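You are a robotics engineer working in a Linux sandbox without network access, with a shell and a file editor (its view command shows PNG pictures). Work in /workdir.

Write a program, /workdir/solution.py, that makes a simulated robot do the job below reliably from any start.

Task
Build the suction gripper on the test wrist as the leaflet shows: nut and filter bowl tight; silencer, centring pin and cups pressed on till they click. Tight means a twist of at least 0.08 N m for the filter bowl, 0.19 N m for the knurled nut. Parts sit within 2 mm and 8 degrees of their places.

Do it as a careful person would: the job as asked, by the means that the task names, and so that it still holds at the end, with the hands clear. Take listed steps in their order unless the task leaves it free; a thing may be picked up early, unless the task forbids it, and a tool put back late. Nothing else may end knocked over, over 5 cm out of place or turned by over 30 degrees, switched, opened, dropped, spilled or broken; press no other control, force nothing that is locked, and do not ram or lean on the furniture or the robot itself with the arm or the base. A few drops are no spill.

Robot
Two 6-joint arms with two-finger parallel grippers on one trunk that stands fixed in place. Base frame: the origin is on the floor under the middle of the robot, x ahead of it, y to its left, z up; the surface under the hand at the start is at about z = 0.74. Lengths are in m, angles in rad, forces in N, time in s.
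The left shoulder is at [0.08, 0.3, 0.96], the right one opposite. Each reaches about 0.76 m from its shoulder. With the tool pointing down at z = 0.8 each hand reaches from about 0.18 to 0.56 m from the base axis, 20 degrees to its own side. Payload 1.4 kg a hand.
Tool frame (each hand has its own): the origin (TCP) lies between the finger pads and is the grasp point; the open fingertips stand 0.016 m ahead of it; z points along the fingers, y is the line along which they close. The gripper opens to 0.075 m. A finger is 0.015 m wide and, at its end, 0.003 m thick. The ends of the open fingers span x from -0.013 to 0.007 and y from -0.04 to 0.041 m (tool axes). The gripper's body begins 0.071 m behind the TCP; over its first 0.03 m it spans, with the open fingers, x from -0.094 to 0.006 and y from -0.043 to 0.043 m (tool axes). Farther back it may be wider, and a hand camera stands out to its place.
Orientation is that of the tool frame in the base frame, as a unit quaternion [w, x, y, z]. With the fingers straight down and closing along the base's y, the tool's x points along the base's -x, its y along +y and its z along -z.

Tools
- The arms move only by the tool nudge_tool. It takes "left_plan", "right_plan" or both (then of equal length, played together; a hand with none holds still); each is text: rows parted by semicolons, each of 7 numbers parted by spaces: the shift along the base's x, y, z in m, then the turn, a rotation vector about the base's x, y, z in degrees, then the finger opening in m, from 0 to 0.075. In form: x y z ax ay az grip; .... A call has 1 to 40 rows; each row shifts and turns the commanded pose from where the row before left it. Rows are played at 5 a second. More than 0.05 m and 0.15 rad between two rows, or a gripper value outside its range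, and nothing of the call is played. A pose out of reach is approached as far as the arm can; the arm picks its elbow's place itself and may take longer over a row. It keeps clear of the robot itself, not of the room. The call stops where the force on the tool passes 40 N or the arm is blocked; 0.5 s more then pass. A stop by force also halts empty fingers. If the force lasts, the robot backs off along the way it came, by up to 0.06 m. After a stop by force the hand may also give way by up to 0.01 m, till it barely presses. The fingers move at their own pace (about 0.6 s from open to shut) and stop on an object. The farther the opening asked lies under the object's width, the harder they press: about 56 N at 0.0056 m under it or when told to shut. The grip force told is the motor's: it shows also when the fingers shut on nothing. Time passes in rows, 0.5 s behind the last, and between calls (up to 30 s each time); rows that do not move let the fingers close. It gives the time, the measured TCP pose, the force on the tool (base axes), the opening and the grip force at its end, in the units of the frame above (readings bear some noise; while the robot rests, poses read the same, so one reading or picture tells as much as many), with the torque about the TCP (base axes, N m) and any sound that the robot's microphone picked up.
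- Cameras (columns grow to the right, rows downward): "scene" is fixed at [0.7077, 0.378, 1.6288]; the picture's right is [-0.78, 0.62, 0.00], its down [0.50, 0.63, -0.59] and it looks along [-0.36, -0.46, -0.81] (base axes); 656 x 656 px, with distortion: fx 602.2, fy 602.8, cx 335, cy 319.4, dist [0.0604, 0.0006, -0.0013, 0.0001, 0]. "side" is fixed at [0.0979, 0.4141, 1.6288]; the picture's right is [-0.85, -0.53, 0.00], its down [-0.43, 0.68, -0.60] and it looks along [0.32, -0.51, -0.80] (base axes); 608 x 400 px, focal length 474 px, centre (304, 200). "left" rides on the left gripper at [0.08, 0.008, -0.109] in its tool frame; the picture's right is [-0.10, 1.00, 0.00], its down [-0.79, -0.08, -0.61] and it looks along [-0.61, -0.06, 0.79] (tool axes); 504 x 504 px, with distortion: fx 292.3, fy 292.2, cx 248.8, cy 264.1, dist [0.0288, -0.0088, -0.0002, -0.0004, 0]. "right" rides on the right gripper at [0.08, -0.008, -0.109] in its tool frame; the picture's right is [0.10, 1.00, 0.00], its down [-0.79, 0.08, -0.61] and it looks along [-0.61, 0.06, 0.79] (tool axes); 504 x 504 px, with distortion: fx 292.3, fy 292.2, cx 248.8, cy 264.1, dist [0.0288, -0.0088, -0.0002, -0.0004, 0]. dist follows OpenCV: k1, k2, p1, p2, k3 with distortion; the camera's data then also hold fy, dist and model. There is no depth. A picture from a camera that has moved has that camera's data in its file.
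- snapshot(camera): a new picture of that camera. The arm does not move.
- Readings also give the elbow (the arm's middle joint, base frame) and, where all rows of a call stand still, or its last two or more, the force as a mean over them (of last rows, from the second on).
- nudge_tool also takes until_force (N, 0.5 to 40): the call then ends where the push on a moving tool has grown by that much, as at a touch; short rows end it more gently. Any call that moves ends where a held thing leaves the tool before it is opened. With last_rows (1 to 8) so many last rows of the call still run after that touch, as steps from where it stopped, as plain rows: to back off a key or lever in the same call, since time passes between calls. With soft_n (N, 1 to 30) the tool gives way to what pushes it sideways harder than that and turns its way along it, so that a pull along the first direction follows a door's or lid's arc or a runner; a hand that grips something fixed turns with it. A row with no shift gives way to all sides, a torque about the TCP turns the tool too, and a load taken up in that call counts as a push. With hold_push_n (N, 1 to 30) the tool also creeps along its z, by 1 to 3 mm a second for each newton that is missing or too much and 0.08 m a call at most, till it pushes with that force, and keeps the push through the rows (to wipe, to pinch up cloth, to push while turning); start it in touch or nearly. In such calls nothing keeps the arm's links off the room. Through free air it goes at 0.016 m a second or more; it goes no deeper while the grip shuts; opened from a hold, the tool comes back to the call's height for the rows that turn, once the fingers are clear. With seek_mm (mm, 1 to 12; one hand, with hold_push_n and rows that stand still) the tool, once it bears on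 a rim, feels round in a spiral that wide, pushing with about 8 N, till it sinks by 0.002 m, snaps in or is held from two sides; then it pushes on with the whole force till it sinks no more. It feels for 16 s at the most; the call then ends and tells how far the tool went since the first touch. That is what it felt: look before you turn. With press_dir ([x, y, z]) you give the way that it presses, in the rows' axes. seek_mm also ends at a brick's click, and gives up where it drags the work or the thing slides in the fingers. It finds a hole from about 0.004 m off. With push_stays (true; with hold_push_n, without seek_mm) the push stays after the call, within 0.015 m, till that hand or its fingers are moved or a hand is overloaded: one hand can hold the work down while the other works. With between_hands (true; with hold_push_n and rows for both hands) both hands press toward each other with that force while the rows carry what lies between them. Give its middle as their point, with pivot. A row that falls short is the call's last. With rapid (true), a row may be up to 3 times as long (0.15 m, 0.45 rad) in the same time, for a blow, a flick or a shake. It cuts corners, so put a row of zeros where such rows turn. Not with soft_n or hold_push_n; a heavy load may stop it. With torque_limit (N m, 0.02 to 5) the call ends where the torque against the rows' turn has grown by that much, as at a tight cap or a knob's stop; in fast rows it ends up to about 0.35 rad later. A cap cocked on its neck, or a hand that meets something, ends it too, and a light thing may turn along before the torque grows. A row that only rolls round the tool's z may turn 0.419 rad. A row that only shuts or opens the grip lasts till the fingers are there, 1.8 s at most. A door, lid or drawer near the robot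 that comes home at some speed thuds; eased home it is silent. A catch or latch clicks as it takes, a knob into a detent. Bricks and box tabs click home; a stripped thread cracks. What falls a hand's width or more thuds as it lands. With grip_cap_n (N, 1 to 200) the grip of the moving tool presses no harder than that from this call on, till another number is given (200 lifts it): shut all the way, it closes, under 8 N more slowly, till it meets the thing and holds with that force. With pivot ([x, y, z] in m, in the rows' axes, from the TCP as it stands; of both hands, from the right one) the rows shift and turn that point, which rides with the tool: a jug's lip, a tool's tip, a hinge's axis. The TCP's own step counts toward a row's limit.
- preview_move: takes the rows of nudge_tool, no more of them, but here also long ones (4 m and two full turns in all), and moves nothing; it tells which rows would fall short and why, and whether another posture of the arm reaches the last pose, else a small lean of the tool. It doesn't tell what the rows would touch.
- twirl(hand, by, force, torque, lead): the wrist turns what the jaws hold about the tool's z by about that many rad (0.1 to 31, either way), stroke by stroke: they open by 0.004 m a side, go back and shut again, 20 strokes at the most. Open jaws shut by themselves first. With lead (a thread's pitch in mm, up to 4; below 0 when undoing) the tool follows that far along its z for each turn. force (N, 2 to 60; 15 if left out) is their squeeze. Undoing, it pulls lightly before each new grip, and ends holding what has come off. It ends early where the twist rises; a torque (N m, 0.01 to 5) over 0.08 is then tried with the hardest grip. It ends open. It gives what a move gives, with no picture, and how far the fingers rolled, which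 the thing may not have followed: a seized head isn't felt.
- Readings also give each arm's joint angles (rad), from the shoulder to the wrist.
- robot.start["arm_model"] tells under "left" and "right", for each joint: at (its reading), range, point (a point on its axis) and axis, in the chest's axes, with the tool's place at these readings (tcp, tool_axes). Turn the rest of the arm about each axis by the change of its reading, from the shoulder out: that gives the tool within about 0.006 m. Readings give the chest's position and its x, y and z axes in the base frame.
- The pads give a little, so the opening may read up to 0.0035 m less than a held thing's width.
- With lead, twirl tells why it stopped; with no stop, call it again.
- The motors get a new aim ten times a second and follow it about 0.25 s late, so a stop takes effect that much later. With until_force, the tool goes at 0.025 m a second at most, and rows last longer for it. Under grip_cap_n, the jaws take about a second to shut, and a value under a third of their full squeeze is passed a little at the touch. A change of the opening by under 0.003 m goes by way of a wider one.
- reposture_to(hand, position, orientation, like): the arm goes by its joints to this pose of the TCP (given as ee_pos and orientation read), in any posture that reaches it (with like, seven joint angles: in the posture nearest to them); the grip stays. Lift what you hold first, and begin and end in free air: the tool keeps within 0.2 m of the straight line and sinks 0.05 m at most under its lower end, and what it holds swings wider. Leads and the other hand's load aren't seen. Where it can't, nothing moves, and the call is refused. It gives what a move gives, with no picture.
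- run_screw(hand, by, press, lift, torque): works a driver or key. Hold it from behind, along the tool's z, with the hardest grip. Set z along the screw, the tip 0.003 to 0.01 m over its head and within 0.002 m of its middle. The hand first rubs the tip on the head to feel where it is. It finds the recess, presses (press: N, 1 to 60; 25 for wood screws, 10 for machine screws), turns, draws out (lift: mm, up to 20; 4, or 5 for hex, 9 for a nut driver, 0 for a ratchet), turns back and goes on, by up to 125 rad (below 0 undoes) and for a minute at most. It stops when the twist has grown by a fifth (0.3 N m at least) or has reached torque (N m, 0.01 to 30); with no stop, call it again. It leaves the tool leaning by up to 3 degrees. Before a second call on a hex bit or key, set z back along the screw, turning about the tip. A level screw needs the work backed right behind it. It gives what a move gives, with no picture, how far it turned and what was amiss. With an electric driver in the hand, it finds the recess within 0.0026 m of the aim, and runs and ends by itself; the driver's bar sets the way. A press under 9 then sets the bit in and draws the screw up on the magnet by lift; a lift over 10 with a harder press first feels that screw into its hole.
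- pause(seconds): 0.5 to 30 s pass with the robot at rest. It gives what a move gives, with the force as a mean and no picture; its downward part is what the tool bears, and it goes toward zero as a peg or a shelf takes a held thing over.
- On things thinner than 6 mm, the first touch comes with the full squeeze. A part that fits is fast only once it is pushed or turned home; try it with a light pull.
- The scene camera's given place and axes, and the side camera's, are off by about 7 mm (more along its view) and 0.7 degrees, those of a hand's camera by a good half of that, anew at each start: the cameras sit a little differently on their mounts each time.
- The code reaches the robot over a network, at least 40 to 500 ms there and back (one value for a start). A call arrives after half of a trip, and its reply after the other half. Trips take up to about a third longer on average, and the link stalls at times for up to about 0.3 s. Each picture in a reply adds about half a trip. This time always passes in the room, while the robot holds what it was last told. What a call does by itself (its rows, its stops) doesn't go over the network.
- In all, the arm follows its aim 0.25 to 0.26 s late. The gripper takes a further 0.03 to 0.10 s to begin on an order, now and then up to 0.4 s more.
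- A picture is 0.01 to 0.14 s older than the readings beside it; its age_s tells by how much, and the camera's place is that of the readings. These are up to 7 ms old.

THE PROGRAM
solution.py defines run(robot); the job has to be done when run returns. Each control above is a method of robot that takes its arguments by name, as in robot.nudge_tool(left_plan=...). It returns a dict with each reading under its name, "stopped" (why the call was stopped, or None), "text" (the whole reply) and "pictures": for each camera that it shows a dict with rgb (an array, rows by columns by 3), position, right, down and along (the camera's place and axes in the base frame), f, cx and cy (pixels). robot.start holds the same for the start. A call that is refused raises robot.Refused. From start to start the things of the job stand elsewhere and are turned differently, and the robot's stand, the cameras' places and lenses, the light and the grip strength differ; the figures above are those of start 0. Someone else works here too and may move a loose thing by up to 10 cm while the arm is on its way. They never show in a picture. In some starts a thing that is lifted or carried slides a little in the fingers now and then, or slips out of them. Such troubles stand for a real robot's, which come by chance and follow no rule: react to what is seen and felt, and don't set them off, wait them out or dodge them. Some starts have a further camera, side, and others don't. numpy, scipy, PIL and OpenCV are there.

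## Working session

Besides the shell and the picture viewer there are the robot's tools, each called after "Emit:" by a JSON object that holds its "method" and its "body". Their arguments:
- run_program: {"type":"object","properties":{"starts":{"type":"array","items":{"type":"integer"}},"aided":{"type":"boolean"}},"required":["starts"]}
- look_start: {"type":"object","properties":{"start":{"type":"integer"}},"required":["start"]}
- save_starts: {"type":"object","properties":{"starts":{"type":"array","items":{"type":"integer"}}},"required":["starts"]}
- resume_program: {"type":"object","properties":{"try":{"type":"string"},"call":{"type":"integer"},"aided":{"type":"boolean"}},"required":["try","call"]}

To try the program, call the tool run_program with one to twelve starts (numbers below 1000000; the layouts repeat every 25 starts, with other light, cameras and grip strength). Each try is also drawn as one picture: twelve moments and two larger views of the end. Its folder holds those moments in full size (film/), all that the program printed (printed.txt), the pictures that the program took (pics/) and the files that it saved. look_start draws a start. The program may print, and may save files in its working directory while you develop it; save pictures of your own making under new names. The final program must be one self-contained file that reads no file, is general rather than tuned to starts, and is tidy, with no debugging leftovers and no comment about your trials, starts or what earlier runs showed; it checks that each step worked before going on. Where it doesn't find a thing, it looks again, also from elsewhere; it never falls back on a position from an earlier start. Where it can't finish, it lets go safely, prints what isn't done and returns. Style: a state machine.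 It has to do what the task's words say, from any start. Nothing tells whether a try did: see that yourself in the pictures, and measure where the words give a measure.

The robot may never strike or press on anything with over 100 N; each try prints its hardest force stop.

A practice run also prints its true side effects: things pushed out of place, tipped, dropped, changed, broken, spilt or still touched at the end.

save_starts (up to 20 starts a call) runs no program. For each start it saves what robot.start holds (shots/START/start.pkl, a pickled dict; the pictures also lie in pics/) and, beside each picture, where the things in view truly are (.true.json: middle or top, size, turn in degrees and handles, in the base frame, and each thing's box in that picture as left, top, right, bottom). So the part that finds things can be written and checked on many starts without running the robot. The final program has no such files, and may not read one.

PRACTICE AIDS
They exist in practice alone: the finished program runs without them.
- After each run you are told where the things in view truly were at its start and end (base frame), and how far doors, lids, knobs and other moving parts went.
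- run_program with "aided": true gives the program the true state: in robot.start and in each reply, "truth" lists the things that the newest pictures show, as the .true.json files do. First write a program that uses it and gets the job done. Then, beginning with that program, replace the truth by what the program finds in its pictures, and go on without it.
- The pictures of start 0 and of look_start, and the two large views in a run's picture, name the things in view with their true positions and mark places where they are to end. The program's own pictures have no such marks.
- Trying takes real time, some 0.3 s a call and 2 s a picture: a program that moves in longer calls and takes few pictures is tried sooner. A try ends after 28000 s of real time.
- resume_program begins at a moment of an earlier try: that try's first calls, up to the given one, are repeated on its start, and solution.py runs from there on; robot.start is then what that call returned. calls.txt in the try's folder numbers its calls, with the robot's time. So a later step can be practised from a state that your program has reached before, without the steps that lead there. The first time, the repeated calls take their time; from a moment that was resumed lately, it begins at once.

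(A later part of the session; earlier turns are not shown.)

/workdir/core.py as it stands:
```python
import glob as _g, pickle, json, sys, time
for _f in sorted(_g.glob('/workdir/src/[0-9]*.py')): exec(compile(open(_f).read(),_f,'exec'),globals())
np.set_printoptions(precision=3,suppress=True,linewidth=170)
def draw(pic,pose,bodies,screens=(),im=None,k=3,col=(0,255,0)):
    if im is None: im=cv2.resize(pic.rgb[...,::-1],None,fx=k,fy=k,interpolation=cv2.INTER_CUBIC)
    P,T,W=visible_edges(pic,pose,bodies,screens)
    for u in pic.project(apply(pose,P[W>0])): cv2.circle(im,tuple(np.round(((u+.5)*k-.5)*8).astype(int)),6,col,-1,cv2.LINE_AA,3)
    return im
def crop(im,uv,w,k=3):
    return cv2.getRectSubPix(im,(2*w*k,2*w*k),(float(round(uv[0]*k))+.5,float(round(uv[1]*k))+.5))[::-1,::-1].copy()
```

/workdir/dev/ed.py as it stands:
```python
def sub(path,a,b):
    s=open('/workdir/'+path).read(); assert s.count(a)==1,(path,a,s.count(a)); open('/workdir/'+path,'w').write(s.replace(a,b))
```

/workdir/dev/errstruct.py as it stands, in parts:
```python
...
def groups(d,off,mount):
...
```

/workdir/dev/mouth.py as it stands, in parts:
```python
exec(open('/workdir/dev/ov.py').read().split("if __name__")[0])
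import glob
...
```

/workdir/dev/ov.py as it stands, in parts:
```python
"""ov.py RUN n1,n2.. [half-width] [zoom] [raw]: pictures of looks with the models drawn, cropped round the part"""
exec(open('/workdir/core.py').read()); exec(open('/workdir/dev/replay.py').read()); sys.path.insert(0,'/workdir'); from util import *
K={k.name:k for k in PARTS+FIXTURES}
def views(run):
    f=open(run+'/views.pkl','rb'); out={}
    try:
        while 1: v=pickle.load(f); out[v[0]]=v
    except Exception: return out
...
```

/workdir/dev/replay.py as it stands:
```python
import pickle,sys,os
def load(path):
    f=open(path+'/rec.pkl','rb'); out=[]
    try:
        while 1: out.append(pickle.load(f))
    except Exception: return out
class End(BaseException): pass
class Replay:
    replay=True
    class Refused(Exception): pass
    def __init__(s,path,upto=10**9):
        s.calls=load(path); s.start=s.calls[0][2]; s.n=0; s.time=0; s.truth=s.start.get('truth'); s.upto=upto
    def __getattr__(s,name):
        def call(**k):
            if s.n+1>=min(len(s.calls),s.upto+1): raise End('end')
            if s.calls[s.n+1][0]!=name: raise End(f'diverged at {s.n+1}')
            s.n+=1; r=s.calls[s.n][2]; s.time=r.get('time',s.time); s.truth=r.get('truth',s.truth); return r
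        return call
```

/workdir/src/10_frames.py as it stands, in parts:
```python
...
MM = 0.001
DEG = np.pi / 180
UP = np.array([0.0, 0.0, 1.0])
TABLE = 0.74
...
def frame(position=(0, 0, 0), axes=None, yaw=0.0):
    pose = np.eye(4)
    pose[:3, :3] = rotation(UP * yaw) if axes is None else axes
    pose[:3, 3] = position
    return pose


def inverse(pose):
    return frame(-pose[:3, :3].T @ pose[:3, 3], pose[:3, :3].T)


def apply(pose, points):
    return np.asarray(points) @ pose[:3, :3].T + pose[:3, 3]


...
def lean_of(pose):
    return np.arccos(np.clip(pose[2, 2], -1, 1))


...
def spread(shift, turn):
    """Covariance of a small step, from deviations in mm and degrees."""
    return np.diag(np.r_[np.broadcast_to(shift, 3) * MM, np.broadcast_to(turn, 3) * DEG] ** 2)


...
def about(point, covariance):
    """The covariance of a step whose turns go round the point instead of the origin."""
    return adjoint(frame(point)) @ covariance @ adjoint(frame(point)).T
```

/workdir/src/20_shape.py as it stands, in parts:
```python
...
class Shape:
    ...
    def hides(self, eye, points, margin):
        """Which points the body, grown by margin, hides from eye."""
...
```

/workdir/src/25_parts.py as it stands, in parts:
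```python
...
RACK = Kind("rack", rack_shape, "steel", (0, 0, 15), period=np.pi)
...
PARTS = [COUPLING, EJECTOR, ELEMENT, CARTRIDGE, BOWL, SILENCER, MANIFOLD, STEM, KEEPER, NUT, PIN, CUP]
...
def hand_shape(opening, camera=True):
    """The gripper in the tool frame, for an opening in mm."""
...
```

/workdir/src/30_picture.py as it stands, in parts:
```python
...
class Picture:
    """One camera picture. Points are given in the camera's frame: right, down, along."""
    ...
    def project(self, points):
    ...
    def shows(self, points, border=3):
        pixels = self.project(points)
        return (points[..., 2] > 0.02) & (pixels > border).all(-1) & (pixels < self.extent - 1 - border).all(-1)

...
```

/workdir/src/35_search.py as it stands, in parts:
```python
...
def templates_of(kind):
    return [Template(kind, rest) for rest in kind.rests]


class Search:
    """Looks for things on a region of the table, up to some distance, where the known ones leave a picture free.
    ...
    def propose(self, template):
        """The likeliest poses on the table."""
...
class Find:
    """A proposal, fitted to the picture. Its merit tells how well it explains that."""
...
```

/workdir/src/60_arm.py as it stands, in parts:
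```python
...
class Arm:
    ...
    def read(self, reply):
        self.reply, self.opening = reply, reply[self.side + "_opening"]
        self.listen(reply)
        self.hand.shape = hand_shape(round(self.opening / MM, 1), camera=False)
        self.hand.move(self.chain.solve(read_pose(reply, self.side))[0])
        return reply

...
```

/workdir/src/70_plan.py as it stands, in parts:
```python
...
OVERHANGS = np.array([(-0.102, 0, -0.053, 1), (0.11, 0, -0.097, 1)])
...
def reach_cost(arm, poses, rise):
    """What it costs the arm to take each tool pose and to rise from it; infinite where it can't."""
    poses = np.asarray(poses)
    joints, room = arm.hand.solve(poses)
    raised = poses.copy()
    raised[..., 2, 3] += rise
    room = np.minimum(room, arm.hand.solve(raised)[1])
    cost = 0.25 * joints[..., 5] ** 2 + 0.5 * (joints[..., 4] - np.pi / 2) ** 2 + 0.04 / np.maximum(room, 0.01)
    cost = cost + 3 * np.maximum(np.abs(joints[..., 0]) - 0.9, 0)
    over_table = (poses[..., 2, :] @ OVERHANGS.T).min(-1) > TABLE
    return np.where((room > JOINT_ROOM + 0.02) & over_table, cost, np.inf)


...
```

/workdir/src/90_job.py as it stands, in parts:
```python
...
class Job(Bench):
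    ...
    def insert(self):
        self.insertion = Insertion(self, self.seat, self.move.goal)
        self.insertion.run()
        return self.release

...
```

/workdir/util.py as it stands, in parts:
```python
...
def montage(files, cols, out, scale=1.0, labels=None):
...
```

```bash
cd /workdir && cat > /tmp/e.py <<'E'
import sys; sys.path.insert(0,'/workdir/dev')
from ed import sub
P='src/70_plan.py'
sub(P,"""    over_table = (poses[..., 2, :] @ OVERHANGS.T).min(-1) > TABLE
""","""    over_table = ((poses[..., 2, :] @ OVERHANGS.T).min(-1) > TABLE) & (np.abs(poses[..., 2, 1]) < 0.3)
""")
E
python /tmp/e.py; grep -E "bowl" runs/026_start83/log.txt | grep -v "# ends" | awk '$1>=549 && $1<1200' | cut -c1-150 | head -30; echo; grep -E "RESULT" runs/026_start8[357]/log.txt | cut -c6-150; cat dev/ov.py
```

```text
549 969.9 ===== DROP bowl
550 971.2 # forget bowl [0.439, -0.019, 0.808] True
551 973.3 ===== survey ['filter bowl']
563 993.5 # new bowl [0.226, 0.167, 0.754] tilt 90 merit 0.56 w 41.0 tilt 98 err [-96.9 179.   -2.5]
568 1006.6 # forget bowl [0.226, 0.167, 0.754] False
568 1006.6   look  wris:+0.40/733/1 6/12 plat:-0.31/352/1 stem:-0.32/30/0 stem:-0.27/105/0 elem:-0.21/100/0 bowl:-0.21/128/3 rack:-0.07/80/0 
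732 1346.4   look nut:+0.55/140/0 wris:+0.41/728/2 8/15 stem:-0.28/135/0 stem:-0.15/44/0 bowl:-0.24/130/0 cup:-0.29/95/1 cup:-0.44/91/0 pin:-0.25/76/0
734 1350.6 # forget bowl [0.322, -0.017, 0.759] True
734 1350.6   look nut:+0.48/126/2 wris:+0.38/620/4 8/12 plat:-0.27/204/0 bowl:-0.18/118/0 cup:-0.30/130/1 cup:-0.36/124/0 true [0.451, -0.031, 0.753] 
761 1411.6 ===== survey ['filter bowl']
828 1572.5 # new bowl [0.356, -0.01, 0.753] tilt 85 merit 0.54  yaw 41.0 tilt 98 err [ 1.1 -0.2 -2.3]
832 1591.5 ===== RESULT filter bowl t 623 attempts 11 missing [] mine [95] true [98]
893 1712.3   look  wris:+0.65/310/0 15/17 bowl:-0.34/218/0 rack:-0.29/150/4 
899 1724.2   look  wris:+0.59/355/0 9/10 bowl:-0.28/178/0 
913 1757.5   look   3/4 bowl:-0.33/219/0 
978 1888.9   look  wris:+0.50/331/0 12/17 stem:-0.35/154/0 stem:-0.33/153/0 stem:-0.21/140/0 bowl:-0.30/142/0 rack:-0.18/43/0 
1015 1960.1   look  wris:+0.56/420/1 9/10 bowl:-0.27/182/0 
1021 1970.3   look   4/5 bowl:-0.34/220/0 
1086 2092.7   look  wris:+0.50/349/0 13/17 stem:-0.34/153/0 stem:-0.27/140/0 bowl:-0.32/143/0 rack:-0.14/44/0 
1113 2147.4   look cart:+0.67/105/7 wris:+0.45/653/2 9/11 bowl:-0.29/175/3 rack:-0.44/146/0 true [0.409, -0.059, 0.746] [0.739, 0.753] yaw 60.0 tilt 9
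1115 2152.5   look cart:+0.57/112/2 wris:+0.50/533/2 9/11 bowl:-0.27/212/3 rack:-0.27/53/0 true [0.409, -0.059, 0.746] [0.739, 0.753] yaw 60.0 tilt 90
1117 2156.6   look cart:+0.68/93/0 wris:+0.55/417/0 9/11 bowl:-0.31/205/0 rack:-0.25/52/0 true [0.409, -0.059, 0.746] [0.739, 0.753] yaw 60.0 tilt 90 
1119 2161.3 # forget bowl [0.322, -0.016, 0.758] True
1119 2161.3   look cart:+0.72/112/0 wris:+0.53/638/0 6/7 bowl:-0.29/217/0 true [0.409, -0.059, 0.746] [0.739, 0.753] yaw 60.0 tilt 90 err [-9.7  3.  -
1129 2177.4 ===== survey ['nozzle cartridge', 'filter bowl', 'centring pin']
1135 2187.6 # new bowl [0.226, 0.167, 0.754] tilt 90 merit 0.56 w 41.0 tilt 98 err [-96.4 178.7  -2.3]
1140 2200.2 # forget bowl [0.226, 0.167, 0.754] False
1140 2200.2   look  wris:+0.42/717/1 6/11 plat:-0.35/352/0 stem:-0.27/76/0 elem:-0.29/100/0 bowl:-0.20/127/3 rack:-0.05/58/0 

026_start83/log.txt:338 621.0 ===== RESULT knurled nut t 469 attempts 14 missing ['knurled nut'] mine [] true [90]
026_start83/log.txt:535 949.3 ===== RESULT silencer t 310 attempts 14 missing [] mine [89] true [90]
026_start83/log.txt:832 1591.5 ===== RESULT filter bowl t 623 attempts 11 missing [] mine [95] true [98]
026_start83/log.txt:877 1685.1 ===== RESULT suction cup t 75 attempts 4 missing [] mine [0, 0, 0, 0] true [0, 0]
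026_start83/log.txt:980 1893.4 ===== RESULT centring pin t 190 attempts 2 missing ['centring pin'] mine [] true [90]
026_start83/log.txt:1382 2759.1 ===== RESULT nozzle cartridge t 834 attempts 14 missing ['filter bowl', 'centring pin'] mine [88] true [90]
026_start83/log.txt:1656 3396.7 ===== RESULT filter element t 619 attempts 14 missing ['filter bowl', 'centring pin'] mine [82] true [90]
026_start83/log.txt:2098 4221.0 ===== RESULT cup stem t 807 attempts 14 missing ['centring pin'] mine [0, 0, 0, 94] true [95, 0, 0, 0]
026_start83/log.txt:2489 4999.0 ===== RESULT knurled nut t 757 attempts 14 missing ['centring pin'] mine [179] true [180]
026_start83/log.txt:2859 5636.1 ===== RESULT silencer t 618 attempts 14 missing ['centring pin'] mine [0] true [0]
026_start83/log.txt:3510 7155.5 ===== RESULT suction cup t 1500 attempts 14 missing ['filter bowl', 'centring pin'] mine [179, 0, 0, 0] true [180
026_start85/log.txt:87 179.6 ===== RESULT knurled nut t 39 attempts 2 missing [] mine [179] true [180]
026_start85/log.txt:245 420.4 ===== RESULT silencer t 222 attempts 14 missing [] mine [92] true [90]
026_start85/log.txt:482 781.3 ===== RESULT filter bowl t 340 attempts 14 missing [] mine [88] true [90]
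026_start85/log.txt:649 1070.8 ===== RESULT suction cup t 275 attempts 13 missing [] mine [0, 0, 0, 0] true [0, 0]
026_start85/log.txt:919 1455.2 ===== RESULT centring pin t 368 attempts 14 missing [] mine [92] true [90]
026_start85/log.txt:1151 1847.8 ===== RESULT nozzle cartridge t 367 attempts 14 missing [] mine [89] true [90]
026_start85/log.txt:1419 2203.3 ===== RESULT filter element t 341 attempts 14 missing [] mine [87] true [90]
026_start85/log.txt:1755 2709.3 ===== RESULT cup stem t 485 attempts 14 missing ['cup stem'] mine [0, 0, 0] true [0, 95, 0, 0]
026_start85/log.txt:2288 3716.9 ===== RESULT silencer t 986 attempts 14 missing ['cup stem'] mine [0] true [0]
026_start85/log.txt:2644 4267.1 ===== RESULT suction cup t 535 attempts 14 missing ['cup stem'] mine [0, 0, 0, 68] true [67, 0]
026_start87/log.txt:177 357.7 ===== RESULT knurled nut t 76 attempts 3 missing [] mine [0] true [180]
026_start87/log.txt:358 655.7 ===== RESULT silencer t 271 attempts 14 missing [] mine [92] true [90]
026_start87/log.txt:1268 2578.5 ===== RESULT filter bowl t 1904 attempts 14 missing ['filter bowl'] mine [] true [90]
026_start87/log.txt:1835 3846.7 ===== RESULT suction cup t 1249 attempts 10 missing ['filter bowl'] mine [0, 0, 0, 179] true [0, 0]
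026_start87/log.txt:1895 3979.3 ===== RESULT centring pin t 108 attempts 4 missing [] mine [0] true [0]
026_start87/log.txt:1966 4106.5 ===== RESULT nozzle cartridge t 103 attempts 7 missing ['nozzle cartridge'] mine [0] true [90]
026_start87/log.txt:2235 4519.0 ===== RESULT filter element t 394 attempts 14 missing [] mine [86] true [90]
026_start87/log.txt:2518 4972.9 ===== RESULT cup stem t 439 attempts 14 missing [] mine [0, 0, 0, 93] true [0, 0, 0, 95]
026_start87/log.txt:2807 5436.0 ===== RESULT knurled nut t 444 attempts 14 missing [] mine [179] true [180]
026_start87/log.txt:3091 5931.3 ===== RESULT silencer t 469 attempts 14 missing [] mine [0] true [0]
026_start87/log.txt:3418 6571.5 ===== RESULT suction cup t 621 attempts 14 missing ['suction cup'] mine [0, 179, 0] true [0, 0]
"""ov.py RUN n1,n2.. [half-width] [zoom] [raw]: pictures of looks with the models drawn, cropped round the part"""
exec(open('/workdir/core.py').read()); exec(open('/workdir/dev/replay.py').read()); sys.path.insert(0,'/workdir'); from util import *
K={k.name:k for k in PARTS+FIXTURES}
def views(run):
    f=open(run+'/views.pkl','rb'); out={}
    try:
        while 1: v=pickle.load(f); out[v[0]]=v
    except Exception: return out
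if __name__=='__main__':
    a=sys.argv[1:]+[None]*4; ims=[]; w=int(a[2] or 75); k=float(a[3] or 2)
    for spec in a[0].split('+'):
      run,ns=spec.split(':'); run='runs/'+run.replace('s','_start'); C=load(run); V=views(run)
      for n in map(int,ns.split(',')):
        n=min(V,key=lambda m:abs(m-n)); _,side,op,cam,hand,things=V[n]; pic=Picture(C[n][2]['pictures'][side]); v=inverse(cam)
        B=[(K[nm].shape,v@p,me) for nm,p,me in things]+[(hand_shape(round(op/MM,1),False),v@hand,False)]
        im=cv2.resize(pic.rgb[...,::-1],None,fx=k,fy=k,interpolation=cv2.INTER_CUBIC)
        if a[1]!='raw':
          for sh,p,me in B:
            if pic.shows(apply(p,sh.corners)).any(): draw(pic,p,[(sh,np.eye(4))],[(s2,p2) for s2,p2,_ in B if s2 is not sh or p2 is not p],im,k,(0,0,255) if me else (0,255,0))
        c=[apply(p,sh.middle) for sh,p,me in B if me]; uv=pic.project(c[0]) if c and w<250 else np.array([252,252.])
        im=cv2.getRectSubPix(im,(int(2*w*k),)*2,(float(round(uv[0]*k)),float(round(uv[1]*k))))[::-1,::-1].copy(); cv2.putText(im,str(n),(2,12),0,.45,(0,255,255)); ims.append(im)
    montage(ims,max(1,min(len(ims),int(1600/(2*w*k)))),'v/a.png')
```

```bash
cd /workdir && cat > dev/crop.py <<'E'
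"""crop.py RUN name a b [n]: crops round the true place of a part in looks a..b (nearest ones)"""
exec(open('/workdir/dev/ov.py').read().split("if __name__")[0])
def crops(run,name,a,b,N,w=45,k=2.2,tilted=True):
    run='runs/'+run.replace('s','_start'); C=load(run); V=views(run); out=[]
    for n in V:
        if a<=n<=b:
            _,side,op,cam,hand,things=V[n]; T=[t for t in C[n][2].get('truth') or [] if name in t['name'] and (t['tilt']>20 or not tilted)]
            if T:
                pic=Picture(C[n][2]['pictures'][side]); c=apply(inverse(cam),T[0]['centre'])
                if pic.shows(c[None]).all() and np.linalg.norm(c)<.36: out.append((n,pic,c,T[0]))
    ims=[]
    for n,pic,c,t in [out[int(i)] for i in np.linspace(0,len(out)-1,min(N,len(out)))]:
        uv=pic.project(c); im=cv2.resize(pic.rgb[...,::-1],None,fx=k,fy=k,interpolation=cv2.INTER_CUBIC)
        im=cv2.getRectSubPix(im,(int(2*w*k),)*2,(float(uv[0]*k),float(uv[1]*k)))[::-1,::-1].copy(); cv2.putText(im,'%d t%d %.2f'%(n,t['tilt'],np.linalg.norm(c)),(2,12),0,.42,(0,255,255)); ims.append(im)
    print(run,name,len(out),out[-1][3]['centre'] if out else '')
    return ims
if __name__=='__main__':
    ims=[]
    for spec in sys.argv[1:]:
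        run,name,a,b,N=spec.split(':'); ims+=crops(run,name,int(a),int(b),int(N))
    montage(ims,6,'v/a.png')
E
python dev/crop.py 026s83:bowl:551:832:6 026s87:bowl:360:1268:6 026s87:nut:100:177:6 026s83:pin:880:980:6
```

```text
runs/026_start83 bowl 37 [0.339, -0.012, 0.756]
runs/026_start87 bowl 157 [0.426, -0.1, 0.755]
runs/026_start87 nut 14 [0.347, 0.063, 0.751]
runs/026_start83 pin 0 
```

View /workdir/v/a.png

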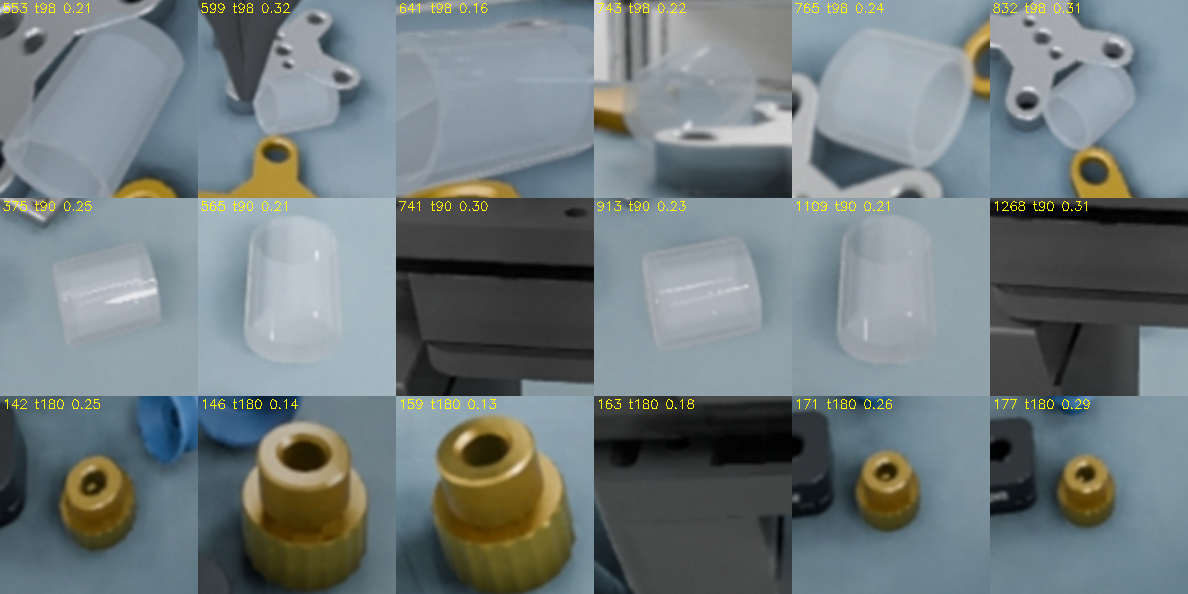

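```bash
cd /workdir && grep -E "bowl" runs/026_start87/log.txt | awk '$1>=360 && $1<700' | cut -c1-150 | head -24; echo;  grep -E "nut" runs/026_start87/log.txt | awk '$1>=135 && $1<180' | cut -c1-170 | head -24; cat dev/dropbench.py
```

```text
360 659.4   look bowl:+0.47/156/0 wris:+0.54/591/1 7/7 true [0.469, -0.12, 0.757] [0.74, 0.773] yaw 96.0 tilt 0 err [ 2.4 -1.2 -1.4]
362 661.8   look bowl:+0.53/156/0 wris:+0.49/489/1 6/6 true [0.469, -0.12, 0.757] [0.74, 0.773] yaw 96.0 tilt 0 err [ 2.4 -1.2 -1.4]
365 666.2   look bowl:+0.58/156/2 wris:+0.49/390/0 5/5 true [0.469, -0.12, 0.757] [0.74, 0.773] yaw 96.0 tilt 0 err [ 2.4 -1.2 -1.4]
371 675.8 ===== DROP bowl
372 677.0 # forget bowl [0.448, -0.119, 0.801] True
373 679.1 ===== survey ['filter bowl']
375 681.0 # new bowl [0.417, -0.09, 0.754] tilt 88 merit 0.42  yaw 47.0 tilt 90 err [ 2.8 -1.  -0.9]
377 686.4 # forget bowl [0.417, -0.09, 0.754] False
377 686.4   look  wris:+0.60/577/0 10/12 bowl:-0.26/220/0 leaf:-0.67/66/0 
389 712.4 # forget bowl [0.442, -0.112, 0.754] False
389 712.4   look  wris:+0.60/559/0 10/12 bowl:-0.35/159/2 leaf:-0.66/64/0 
421 785.0 # forget bowl [0.418, -0.088, 0.752] False
421 785.0   look  wris:+0.59/568/1 10/12 bowl:-0.19/220/2 leaf:-0.69/67/0 
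495 941.5 ===== survey ['filter bowl']
529 1004.1 # forget bowl [0.417, -0.089, 0.752] False
529 1004.1   look  wris:+0.58/591/0 10/12 bowl:-0.21/220/1 leaf:-0.78/66/0 
533 1015.8 # forget bowl [0.442, -0.112, 0.754] False
533 1015.8   look  wris:+0.58/590/1 10/12 bowl:-0.34/159/2 leaf:-0.70/64/0 
537 1025.8 # forget bowl [0.416, -0.091, 0.753] False
537 1025.8   look  wris:+0.59/535/1 10/12 bowl:-0.15/220/4 leaf:-0.73/66/0 
565 1081.9 # forget bowl [0.442, -0.112, 0.753] False
565 1081.9   look  wris:+0.59/595/1 10/12 bowl:-0.33/160/1 leaf:-0.61/66/0 
569 1096.1 # forget bowl [0.442, -0.112, 0.753] False
569 1096.1   look  wris:+0.58/593/0 10/12 bowl:-0.35/159/2 leaf:-0.68/64/0 

138 284.5 ===== DROP nut
139 285.8 # forget nut [0.335, 0.016, 0.789] True
140 287.8 ===== survey ['knurled nut']
142 290.0 # new nut [0.341, 0.063, 0.761] tilt 179 merit 0.53 aw 112.0 tilt 180 err [ 0.1  0.7 -0.7]
146 302.6   look cup:+0.60/82/0 wris:+0.56/164/1 12/13 nut:-0.31/170/13 true [0.339, 0.021, 0.752] [0.733, 0.771] yaw -12.0 tilt 67 err [-1.8 -1.1 -2.5]
148 305.8 # forget nut [0.341, 0.063, 0.761] True
148 305.8   look cup:+0.58/88/0  8/10 bowl:-0.31/158/2 nut:-0.30/171/7 true [0.339, 0.021, 0.752] [0.733, 0.771] yaw -12.0 tilt 67 err [-0.1 -0.4 -1.1]
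169 342.6 ===== survey ['knurled nut']
171 346.9 # new nut [0.346, 0.065, 0.739] tilt 0 merit 0.50 aw 113.0 tilt 180 err [-1.4  2.3 -0.6]
173 350.8 # forget nut [0.346, 0.065, 0.739] False
173 350.8   look  wris:+0.54/736/0 11/13 nut:-0.34/147/2 leaf:-0.71/80/5 
177 357.7   look  wris:+0.51/549/1 14/16 stem:-0.33/154/0 nut:-0.35/147/3 
177 357.7 ===== RESULT knurled nut t 76 attempts 3 missing [] mine [0] true [180]
exec(open('/workdir/core.py').read()); sys.path.insert(0,'/workdir'); from util import *
K={k.name:k for k in PARTS+FIXTURES}
D=pickle.load(open('v/drops.pkl','rb'))
def search_of(d):
    pic=Picture(d['pic']); v=inverse(d['cam']); c=np.array((d['truth'] or d)['centre'])
    scr=[((K[n].standing if K[n] is RACK or p[2,2]>.99 else K[n].shape),v@p) for n,p,_ in d['things'] if not(n==d['name'] and np.linalg.norm(p[:2,3]-c[:2])<.02)]+[(hand_shape(round(d['op']/MM,1),False),v@d['hand'])]
    return Search(pic,v@frame(UP*TABLE),about(np.r_[c[:2],0],spread(1.5,.3)),scr,lambda x,y:np.hypot(x-c[0],y-c[1])<.06,.4),c
if __name__=='__main__':
  out={}
  for i,d in enumerate(D):
    if K[d['name']].period or (len(sys.argv)>1 and not any(n in d['name'] for n in sys.argv[1].split(','))): continue
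    S,c=search_of(d); row=[]; best=None; t0=time.time()
    for t in templates_of(K[d['name']]):
        F=[Find(S,t,p) for p in S.propose(t)]
        F=[(f.merit,np.linalg.norm(apply(f.pose,t.shape.middle*UP)[:2]-c[:2])/MM,f) for f in F]
        F=[f for f in F if f[1]<25]
        f=max(F,key=lambda f:f[0],default=None); row.append('%.2f/%2d'%f[:2] if f else '   -   ')
        if f and (not best or f[0]>best[0]): best=f
    other=[(Find(S,t,p),t) for k in PARTS if not k.period and k.name!=d['name'] for t in templates_of(k) for p in S.propose(t)]
    other=[(f.merit,f.kind.name[-4:],int(lean_of(t.rest)/DEG)) for f,t in other if np.linalg.norm(apply(f.pose,t.shape.middle*UP)[:2]-c[:2])<.025]
    print(i,d['name'][-4:],d['tilt'],'|',' '.join(row),'|','%.2f %s %d'%max(other) if other else '', '' if best and best[0]>FOUND and abs(lean_of(best[2].pose)/DEG-d['tilt'])<25 and (not other or max(other)[0]<best[0]) else '<<<<')
    if best: out[i]=best[2].fitted
  pickle.dump({**pickle.load(open("v/dropfits.pkl","rb")),**out},open('v/dropfits.pkl','wb'))
```

```bash
cd /workdir && cat > dev/fitat.py <<'E'
"""fitat.py RUN:name:n1,n2 ...: every rest's best find near the true place, drawn"""
exec(open('/workdir/dev/ov.py').read().split("if __name__")[0])
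ims=[]; k=3; w=42
for spec in sys.argv[1:]:
    run,name,ns=spec.split(':'); run='runs/'+run.replace('s','_start'); C=load(run); V=views(run); kind=[q for q in PARTS if name in q.name][0]
    for n in map(int,ns.split(',')):
        n=min(V,key=lambda m:abs(m-n)); _,side,op,cam,hand,things=V[n]; pic=Picture(C[n][2]['pictures'][side]); v=inverse(cam)
        t=max([t for t in C[n][2]['truth'] if t['name']==kind.name],key=lambda t:t['tilt']); c=np.array(t['centre'])
        scr=[((K[m].standing if K[m] is RACK or p[2,2]>.99 else K[m].shape),v@p) for m,p,_ in things if not(m==kind.name and np.linalg.norm(p[:2,3]-c[:2])<.03)]+[(hand_shape(round(op/MM,1),False),v@hand)]
        S=Search(pic,v@frame(UP*TABLE),about(np.r_[c[:2],0],spread(1.5,.3)),scr,lambda x,y:np.hypot(x-c[0],y-c[1])<.04,.4)
        for T in templates_of(kind):
            F=[Find(S,T,p) for p in S.propose(T)]; im=cv2.resize(pic.rgb[...,::-1],None,fx=k,fy=k,interpolation=cv2.INTER_CUBIC); s='-'
            if F:
                f=max(F,key=lambda f:f.merit); draw(pic,f.fitted,[(T.shape,np.eye(4))],scr,im,k,(0,0,255)); s='%.2f l%d'%(f.merit,lean_of(f.pose)/DEG)
            uv=pic.project(apply(v,c)); im=cv2.getRectSubPix(im,(2*w*k,)*2,(float(round(uv[0]*k)),float(round(uv[1]*k))))[::-1,::-1].copy(); cv2.putText(im,'%d %s'%(n,s),(2,12),0,.45,(0,255,255)); ims.append(im)
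montage(ims,6,'v/a.png')
E
python dev/fitat.py 026s87:bowl:375,377,389,421 026s87:nut:146,148,171,173; sed -n 1,94p src/30_picture.py
```

```text
# ---------------------------------------------------------------- pictures and model fitting

def disc(radius):
    return cv2.getStructuringElement(cv2.MORPH_ELLIPSE, (2 * radius + 1,) * 2)


class Picture:
    """One camera picture. Points are given in the camera's frame: right, down, along."""

    def __init__(self, data):
        self.rgb = np.asarray(data["rgb"])
        self.pose = frame(data["position"], Rotation.from_matrix(
            np.array([data["right"], data["down"], data["along"]], float).T).as_matrix())
        self.focal = np.float32([data["f"], data.get("fy", data["f"])])
        self.centre = np.float32([data["cx"], data["cy"]]) - PIXEL_ORIGIN
        self.dist = np.float32(data.get("dist", np.zeros(5)))
        self.extent = np.array(self.rgb.shape[1::-1])
        light = np.log(self.rgb.astype(np.float32) + 25)
        self.tones = cv2.GaussianBlur(cv2.transform(light, 2 * np.eye(3) - 1 / 3), (0, 0), 0.6)

    def edges(self):
        """How much each pixel looks like an edge, times the cosine and sine of twice its normal's angle."""
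        gx, gy = (cv2.Sobel(self.tones, cv2.CV_32F, *order, scale=1 / 8) for order in ((1, 0), (0, 1)))
        xx, xy, yy = (cv2.transform(product, np.ones((1, 3))) for product in (gx * gx, gx * gy, gy * gy))
        return np.dstack([xx - yy, 2 * xy]) / (xx + yy + FAINT_EDGE ** 2)[..., None]

    def edge_maps(self):
        """For each of eight directions, how much each pixel looks like an edge with that normal."""
        return [cv2.GaussianBlur(np.maximum(cv2.transform(self.edges, np.array([[np.cos(a), np.sin(a)]])), -0.3), (0, 0), 0.8)
                for a in np.arange(8) * np.pi / 4]

    def project(self, points):
        depth = np.maximum(points[..., 2], 1e-3)
        x, y = points[..., 0] / depth, points[..., 1] / depth
        k1, k2, p1, p2, k3 = self.dist
        r2 = np.minimum(x * x + y * y, 3)
        gain = 1 + r2 * (k1 + r2 * (k2 + r2 * k3)) + 2 * p1 * y + 2 * p2 * x
        return np.stack([(x * gain + p2 * r2) * self.focal[0] + self.centre[0],
                         (y * gain + p1 * r2) * self.focal[1] + self.centre[1]], -1)

    def rays(self, pixels):
        matrix = np.array([[self.focal[0], 0, self.centre[0]], [0, self.focal[1], self.centre[1]], [0, 0, 1]])
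        flat = cv2.undistortPoints(np.array(pixels, float).reshape(-1, 1, 2), matrix, self.dist).reshape(-1, 2)
        return unit(np.c_[flat, np.ones(len(flat))])

    def shows(self, points, border=3):
        pixels = self.project(points)
        return (points[..., 2] > 0.02) & (pixels > border).all(-1) & (pixels < self.extent - 1 - border).all(-1)

    def silhouette(self, bodies, grow=0):
        """The pixels that bodies (shape, pose in the camera) cover."""
        mask = np.zeros(self.rgb.shape[:2], np.uint8)
        for shape, pose in bodies:
            for points in (apply(pose, piece) for piece in shape.pieces):
                if points[:, 2].min() > 0.005:
                    cv2.fillConvexPoly(mask, cv2.convexHull(np.int32(self.project(points) * 8)), 1, shift=3)
        return cv2.dilate(mask, disc(grow)) > 0

    def sample(self, pixels, image=None):
        pixels = pixels.astype(np.float32)
        return cv2.remap(self.tones if image is None else image, pixels[..., 0], pixels[..., 1],
                         cv2.INTER_CUBIC, borderMode=cv2.BORDER_REPLICATE)

    def contrast(self, pixels, normals, offsets):
        """How fast the colour changes across each edge point, at evenly spaced offsets along its normal."""
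        pitch = offsets[1] - offsets[0]
        offsets = np.r_[offsets[0] - pitch, offsets, offsets[-1] + pitch]
        line = pixels[:, None] + offsets[None, :, None] * normals[:, None]
        along = normals[:, None, ::-1] * (1, -1)
        tones = sum(self.sample(line + k * along) for k in (-1, 0, 1)) / 3
        return np.linalg.norm(tones[:, 2:] - tones[:, :-2], axis=2) / (2 * pitch)


def may_hide(shape, place, other, pose):
    """Whether the balls round two bodies in a camera's frame overlap in its picture."""
    middles = np.array([apply(place, shape.middle), apply(pose, other.middle)])
    sizes = np.arcsin(np.minimum((np.array([shape.size, other.size]) + 0.01) / np.linalg.norm(middles, axis=1), 1))
    return sizes.max() > 1.5 or np.dot(*unit(middles)) > np.cos(sizes.sum())


def visible_edges(picture, pose, bodies, screens=()):
    """Edge points of bodies (shape, pose in the model) that show with the model at pose in the camera.

    screens are further bodies (shape, pose in the camera) that may stand in the way.
    """
    eye = inverse(pose)[:3, 3]
    rows = []
    for shape, place in bodies:
        points, tangents, weights = shape.outline_from(apply(inverse(place), eye))
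        rows.append(np.c_[apply(place, points), tangents @ place[:3, :3].T, weights])
    rows = np.vstack(rows)
    keep = (rows[:, 6] > 0) & picture.shows(apply(pose, rows[:, :3]))
```

View /workdir/v/a.png

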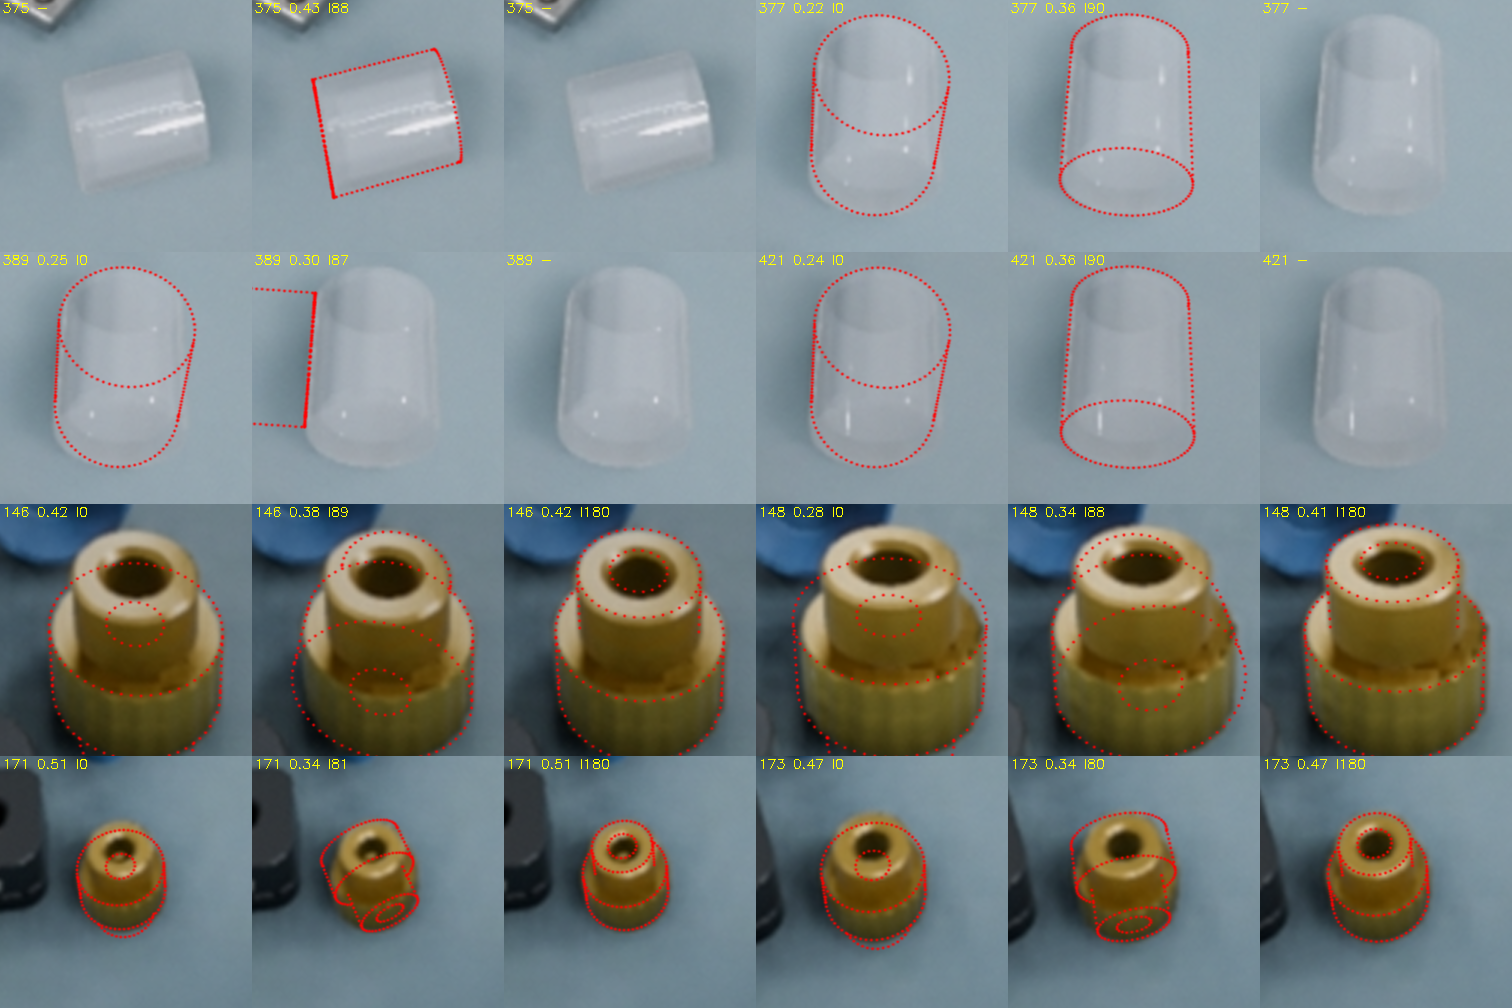

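```bash
cd /workdir && grep -n "FAINT_EDGE\|EDGE_NOISE" src/*.py | cut -c1-140; cat > dev/getdrops2.py <<'E'
exec(open('/workdir/dev/ov.py').read().split("if __name__")[0])
import collections
out=[]; tilts=collections.defaultdict(collections.Counter)
for run in ['026_start78','026_start83','026_start85','026_start87','025_start53','025_start58','025_start60','025_start61','025_start62','025_start63']:
    C=load('runs/'+run); V=views('runs/'+run); groups=collections.defaultdict(list)
    for n,(_,side,op,cam,hand,things) in V.items():
        pic=None
        for t in C[n][2].get('truth') or []:
            if t['tilt']>20 and t['name'] in K and t['foot_top_z'][0]<.745 and .74<t['centre'][2]<.765 and not K[t['name']].period:
                pic=pic or Picture(C[n][2]['pictures'][side]); c=apply(inverse(cam),t['centre']); hs=hand_shape(round(op/MM,1),False)
                if pic.shows(c[None],25).all() and np.linalg.norm(c)<.34 and not hs.hides(apply(inverse(hand),cam[:3,3]),apply(inverse(hand),np.array([t['centre']])),.016).any() and np.linalg.norm(hand[:3,3]-t['centre'])>.035:
                    groups[t['name'],round(t['tilt']/30),tuple(np.round(np.array(t['centre'][:2])/.15))].append(dict(run=run,n=n,name=t['name'],tilt=t['tilt'],truth=t,cam=cam,hand=hand,op=op,things=things,pic=C[n][2]['pictures'][side]))
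    for key,g in groups.items():
        tilts[key[0]][g[len(g)//2]['tilt']]+=1
        out+=[g[int(i)] for i in np.linspace(0,len(g)-1,min(3,len(g)))]
for k,v in tilts.items(): print(k,dict(v))
pickle.dump(out,open('v/drops2.pkl','wb')); print(len(out))
E
time python dev/getdrops2.py
```

```text
src/00_head.py:12:FAINT_EDGE = 0.05
src/00_head.py:13:EDGE_NOISE = 1.0
src/30_picture.py:26:        return np.dstack([xx - yy, 2 * xy]) / (xx + yy + FAINT_EDGE ** 2)[..., None]
src/30_picture.py:115:    strength = inner ** 2 / (inner ** 2 + FAINT_EDGE ** 2)
src/30_picture.py:165:                weight = weights * trust * agree / max(EDGE_NOISE, width) ** 2
silencer {90: 16, 180: 4}
filter bowl {90: 11, 98: 1}
nozzle cartridge {90: 16}
filter element {90: 13, 180: 1}
cup stem {95: 12}
knurled nut {180: 8, 90: 6}
suction cup {180: 2, 67: 3, 76: 1}
centring pin {90: 7, 117: 1}
277
real	1m6.326s
user	0m48.730s
sys	0m15.891s
```

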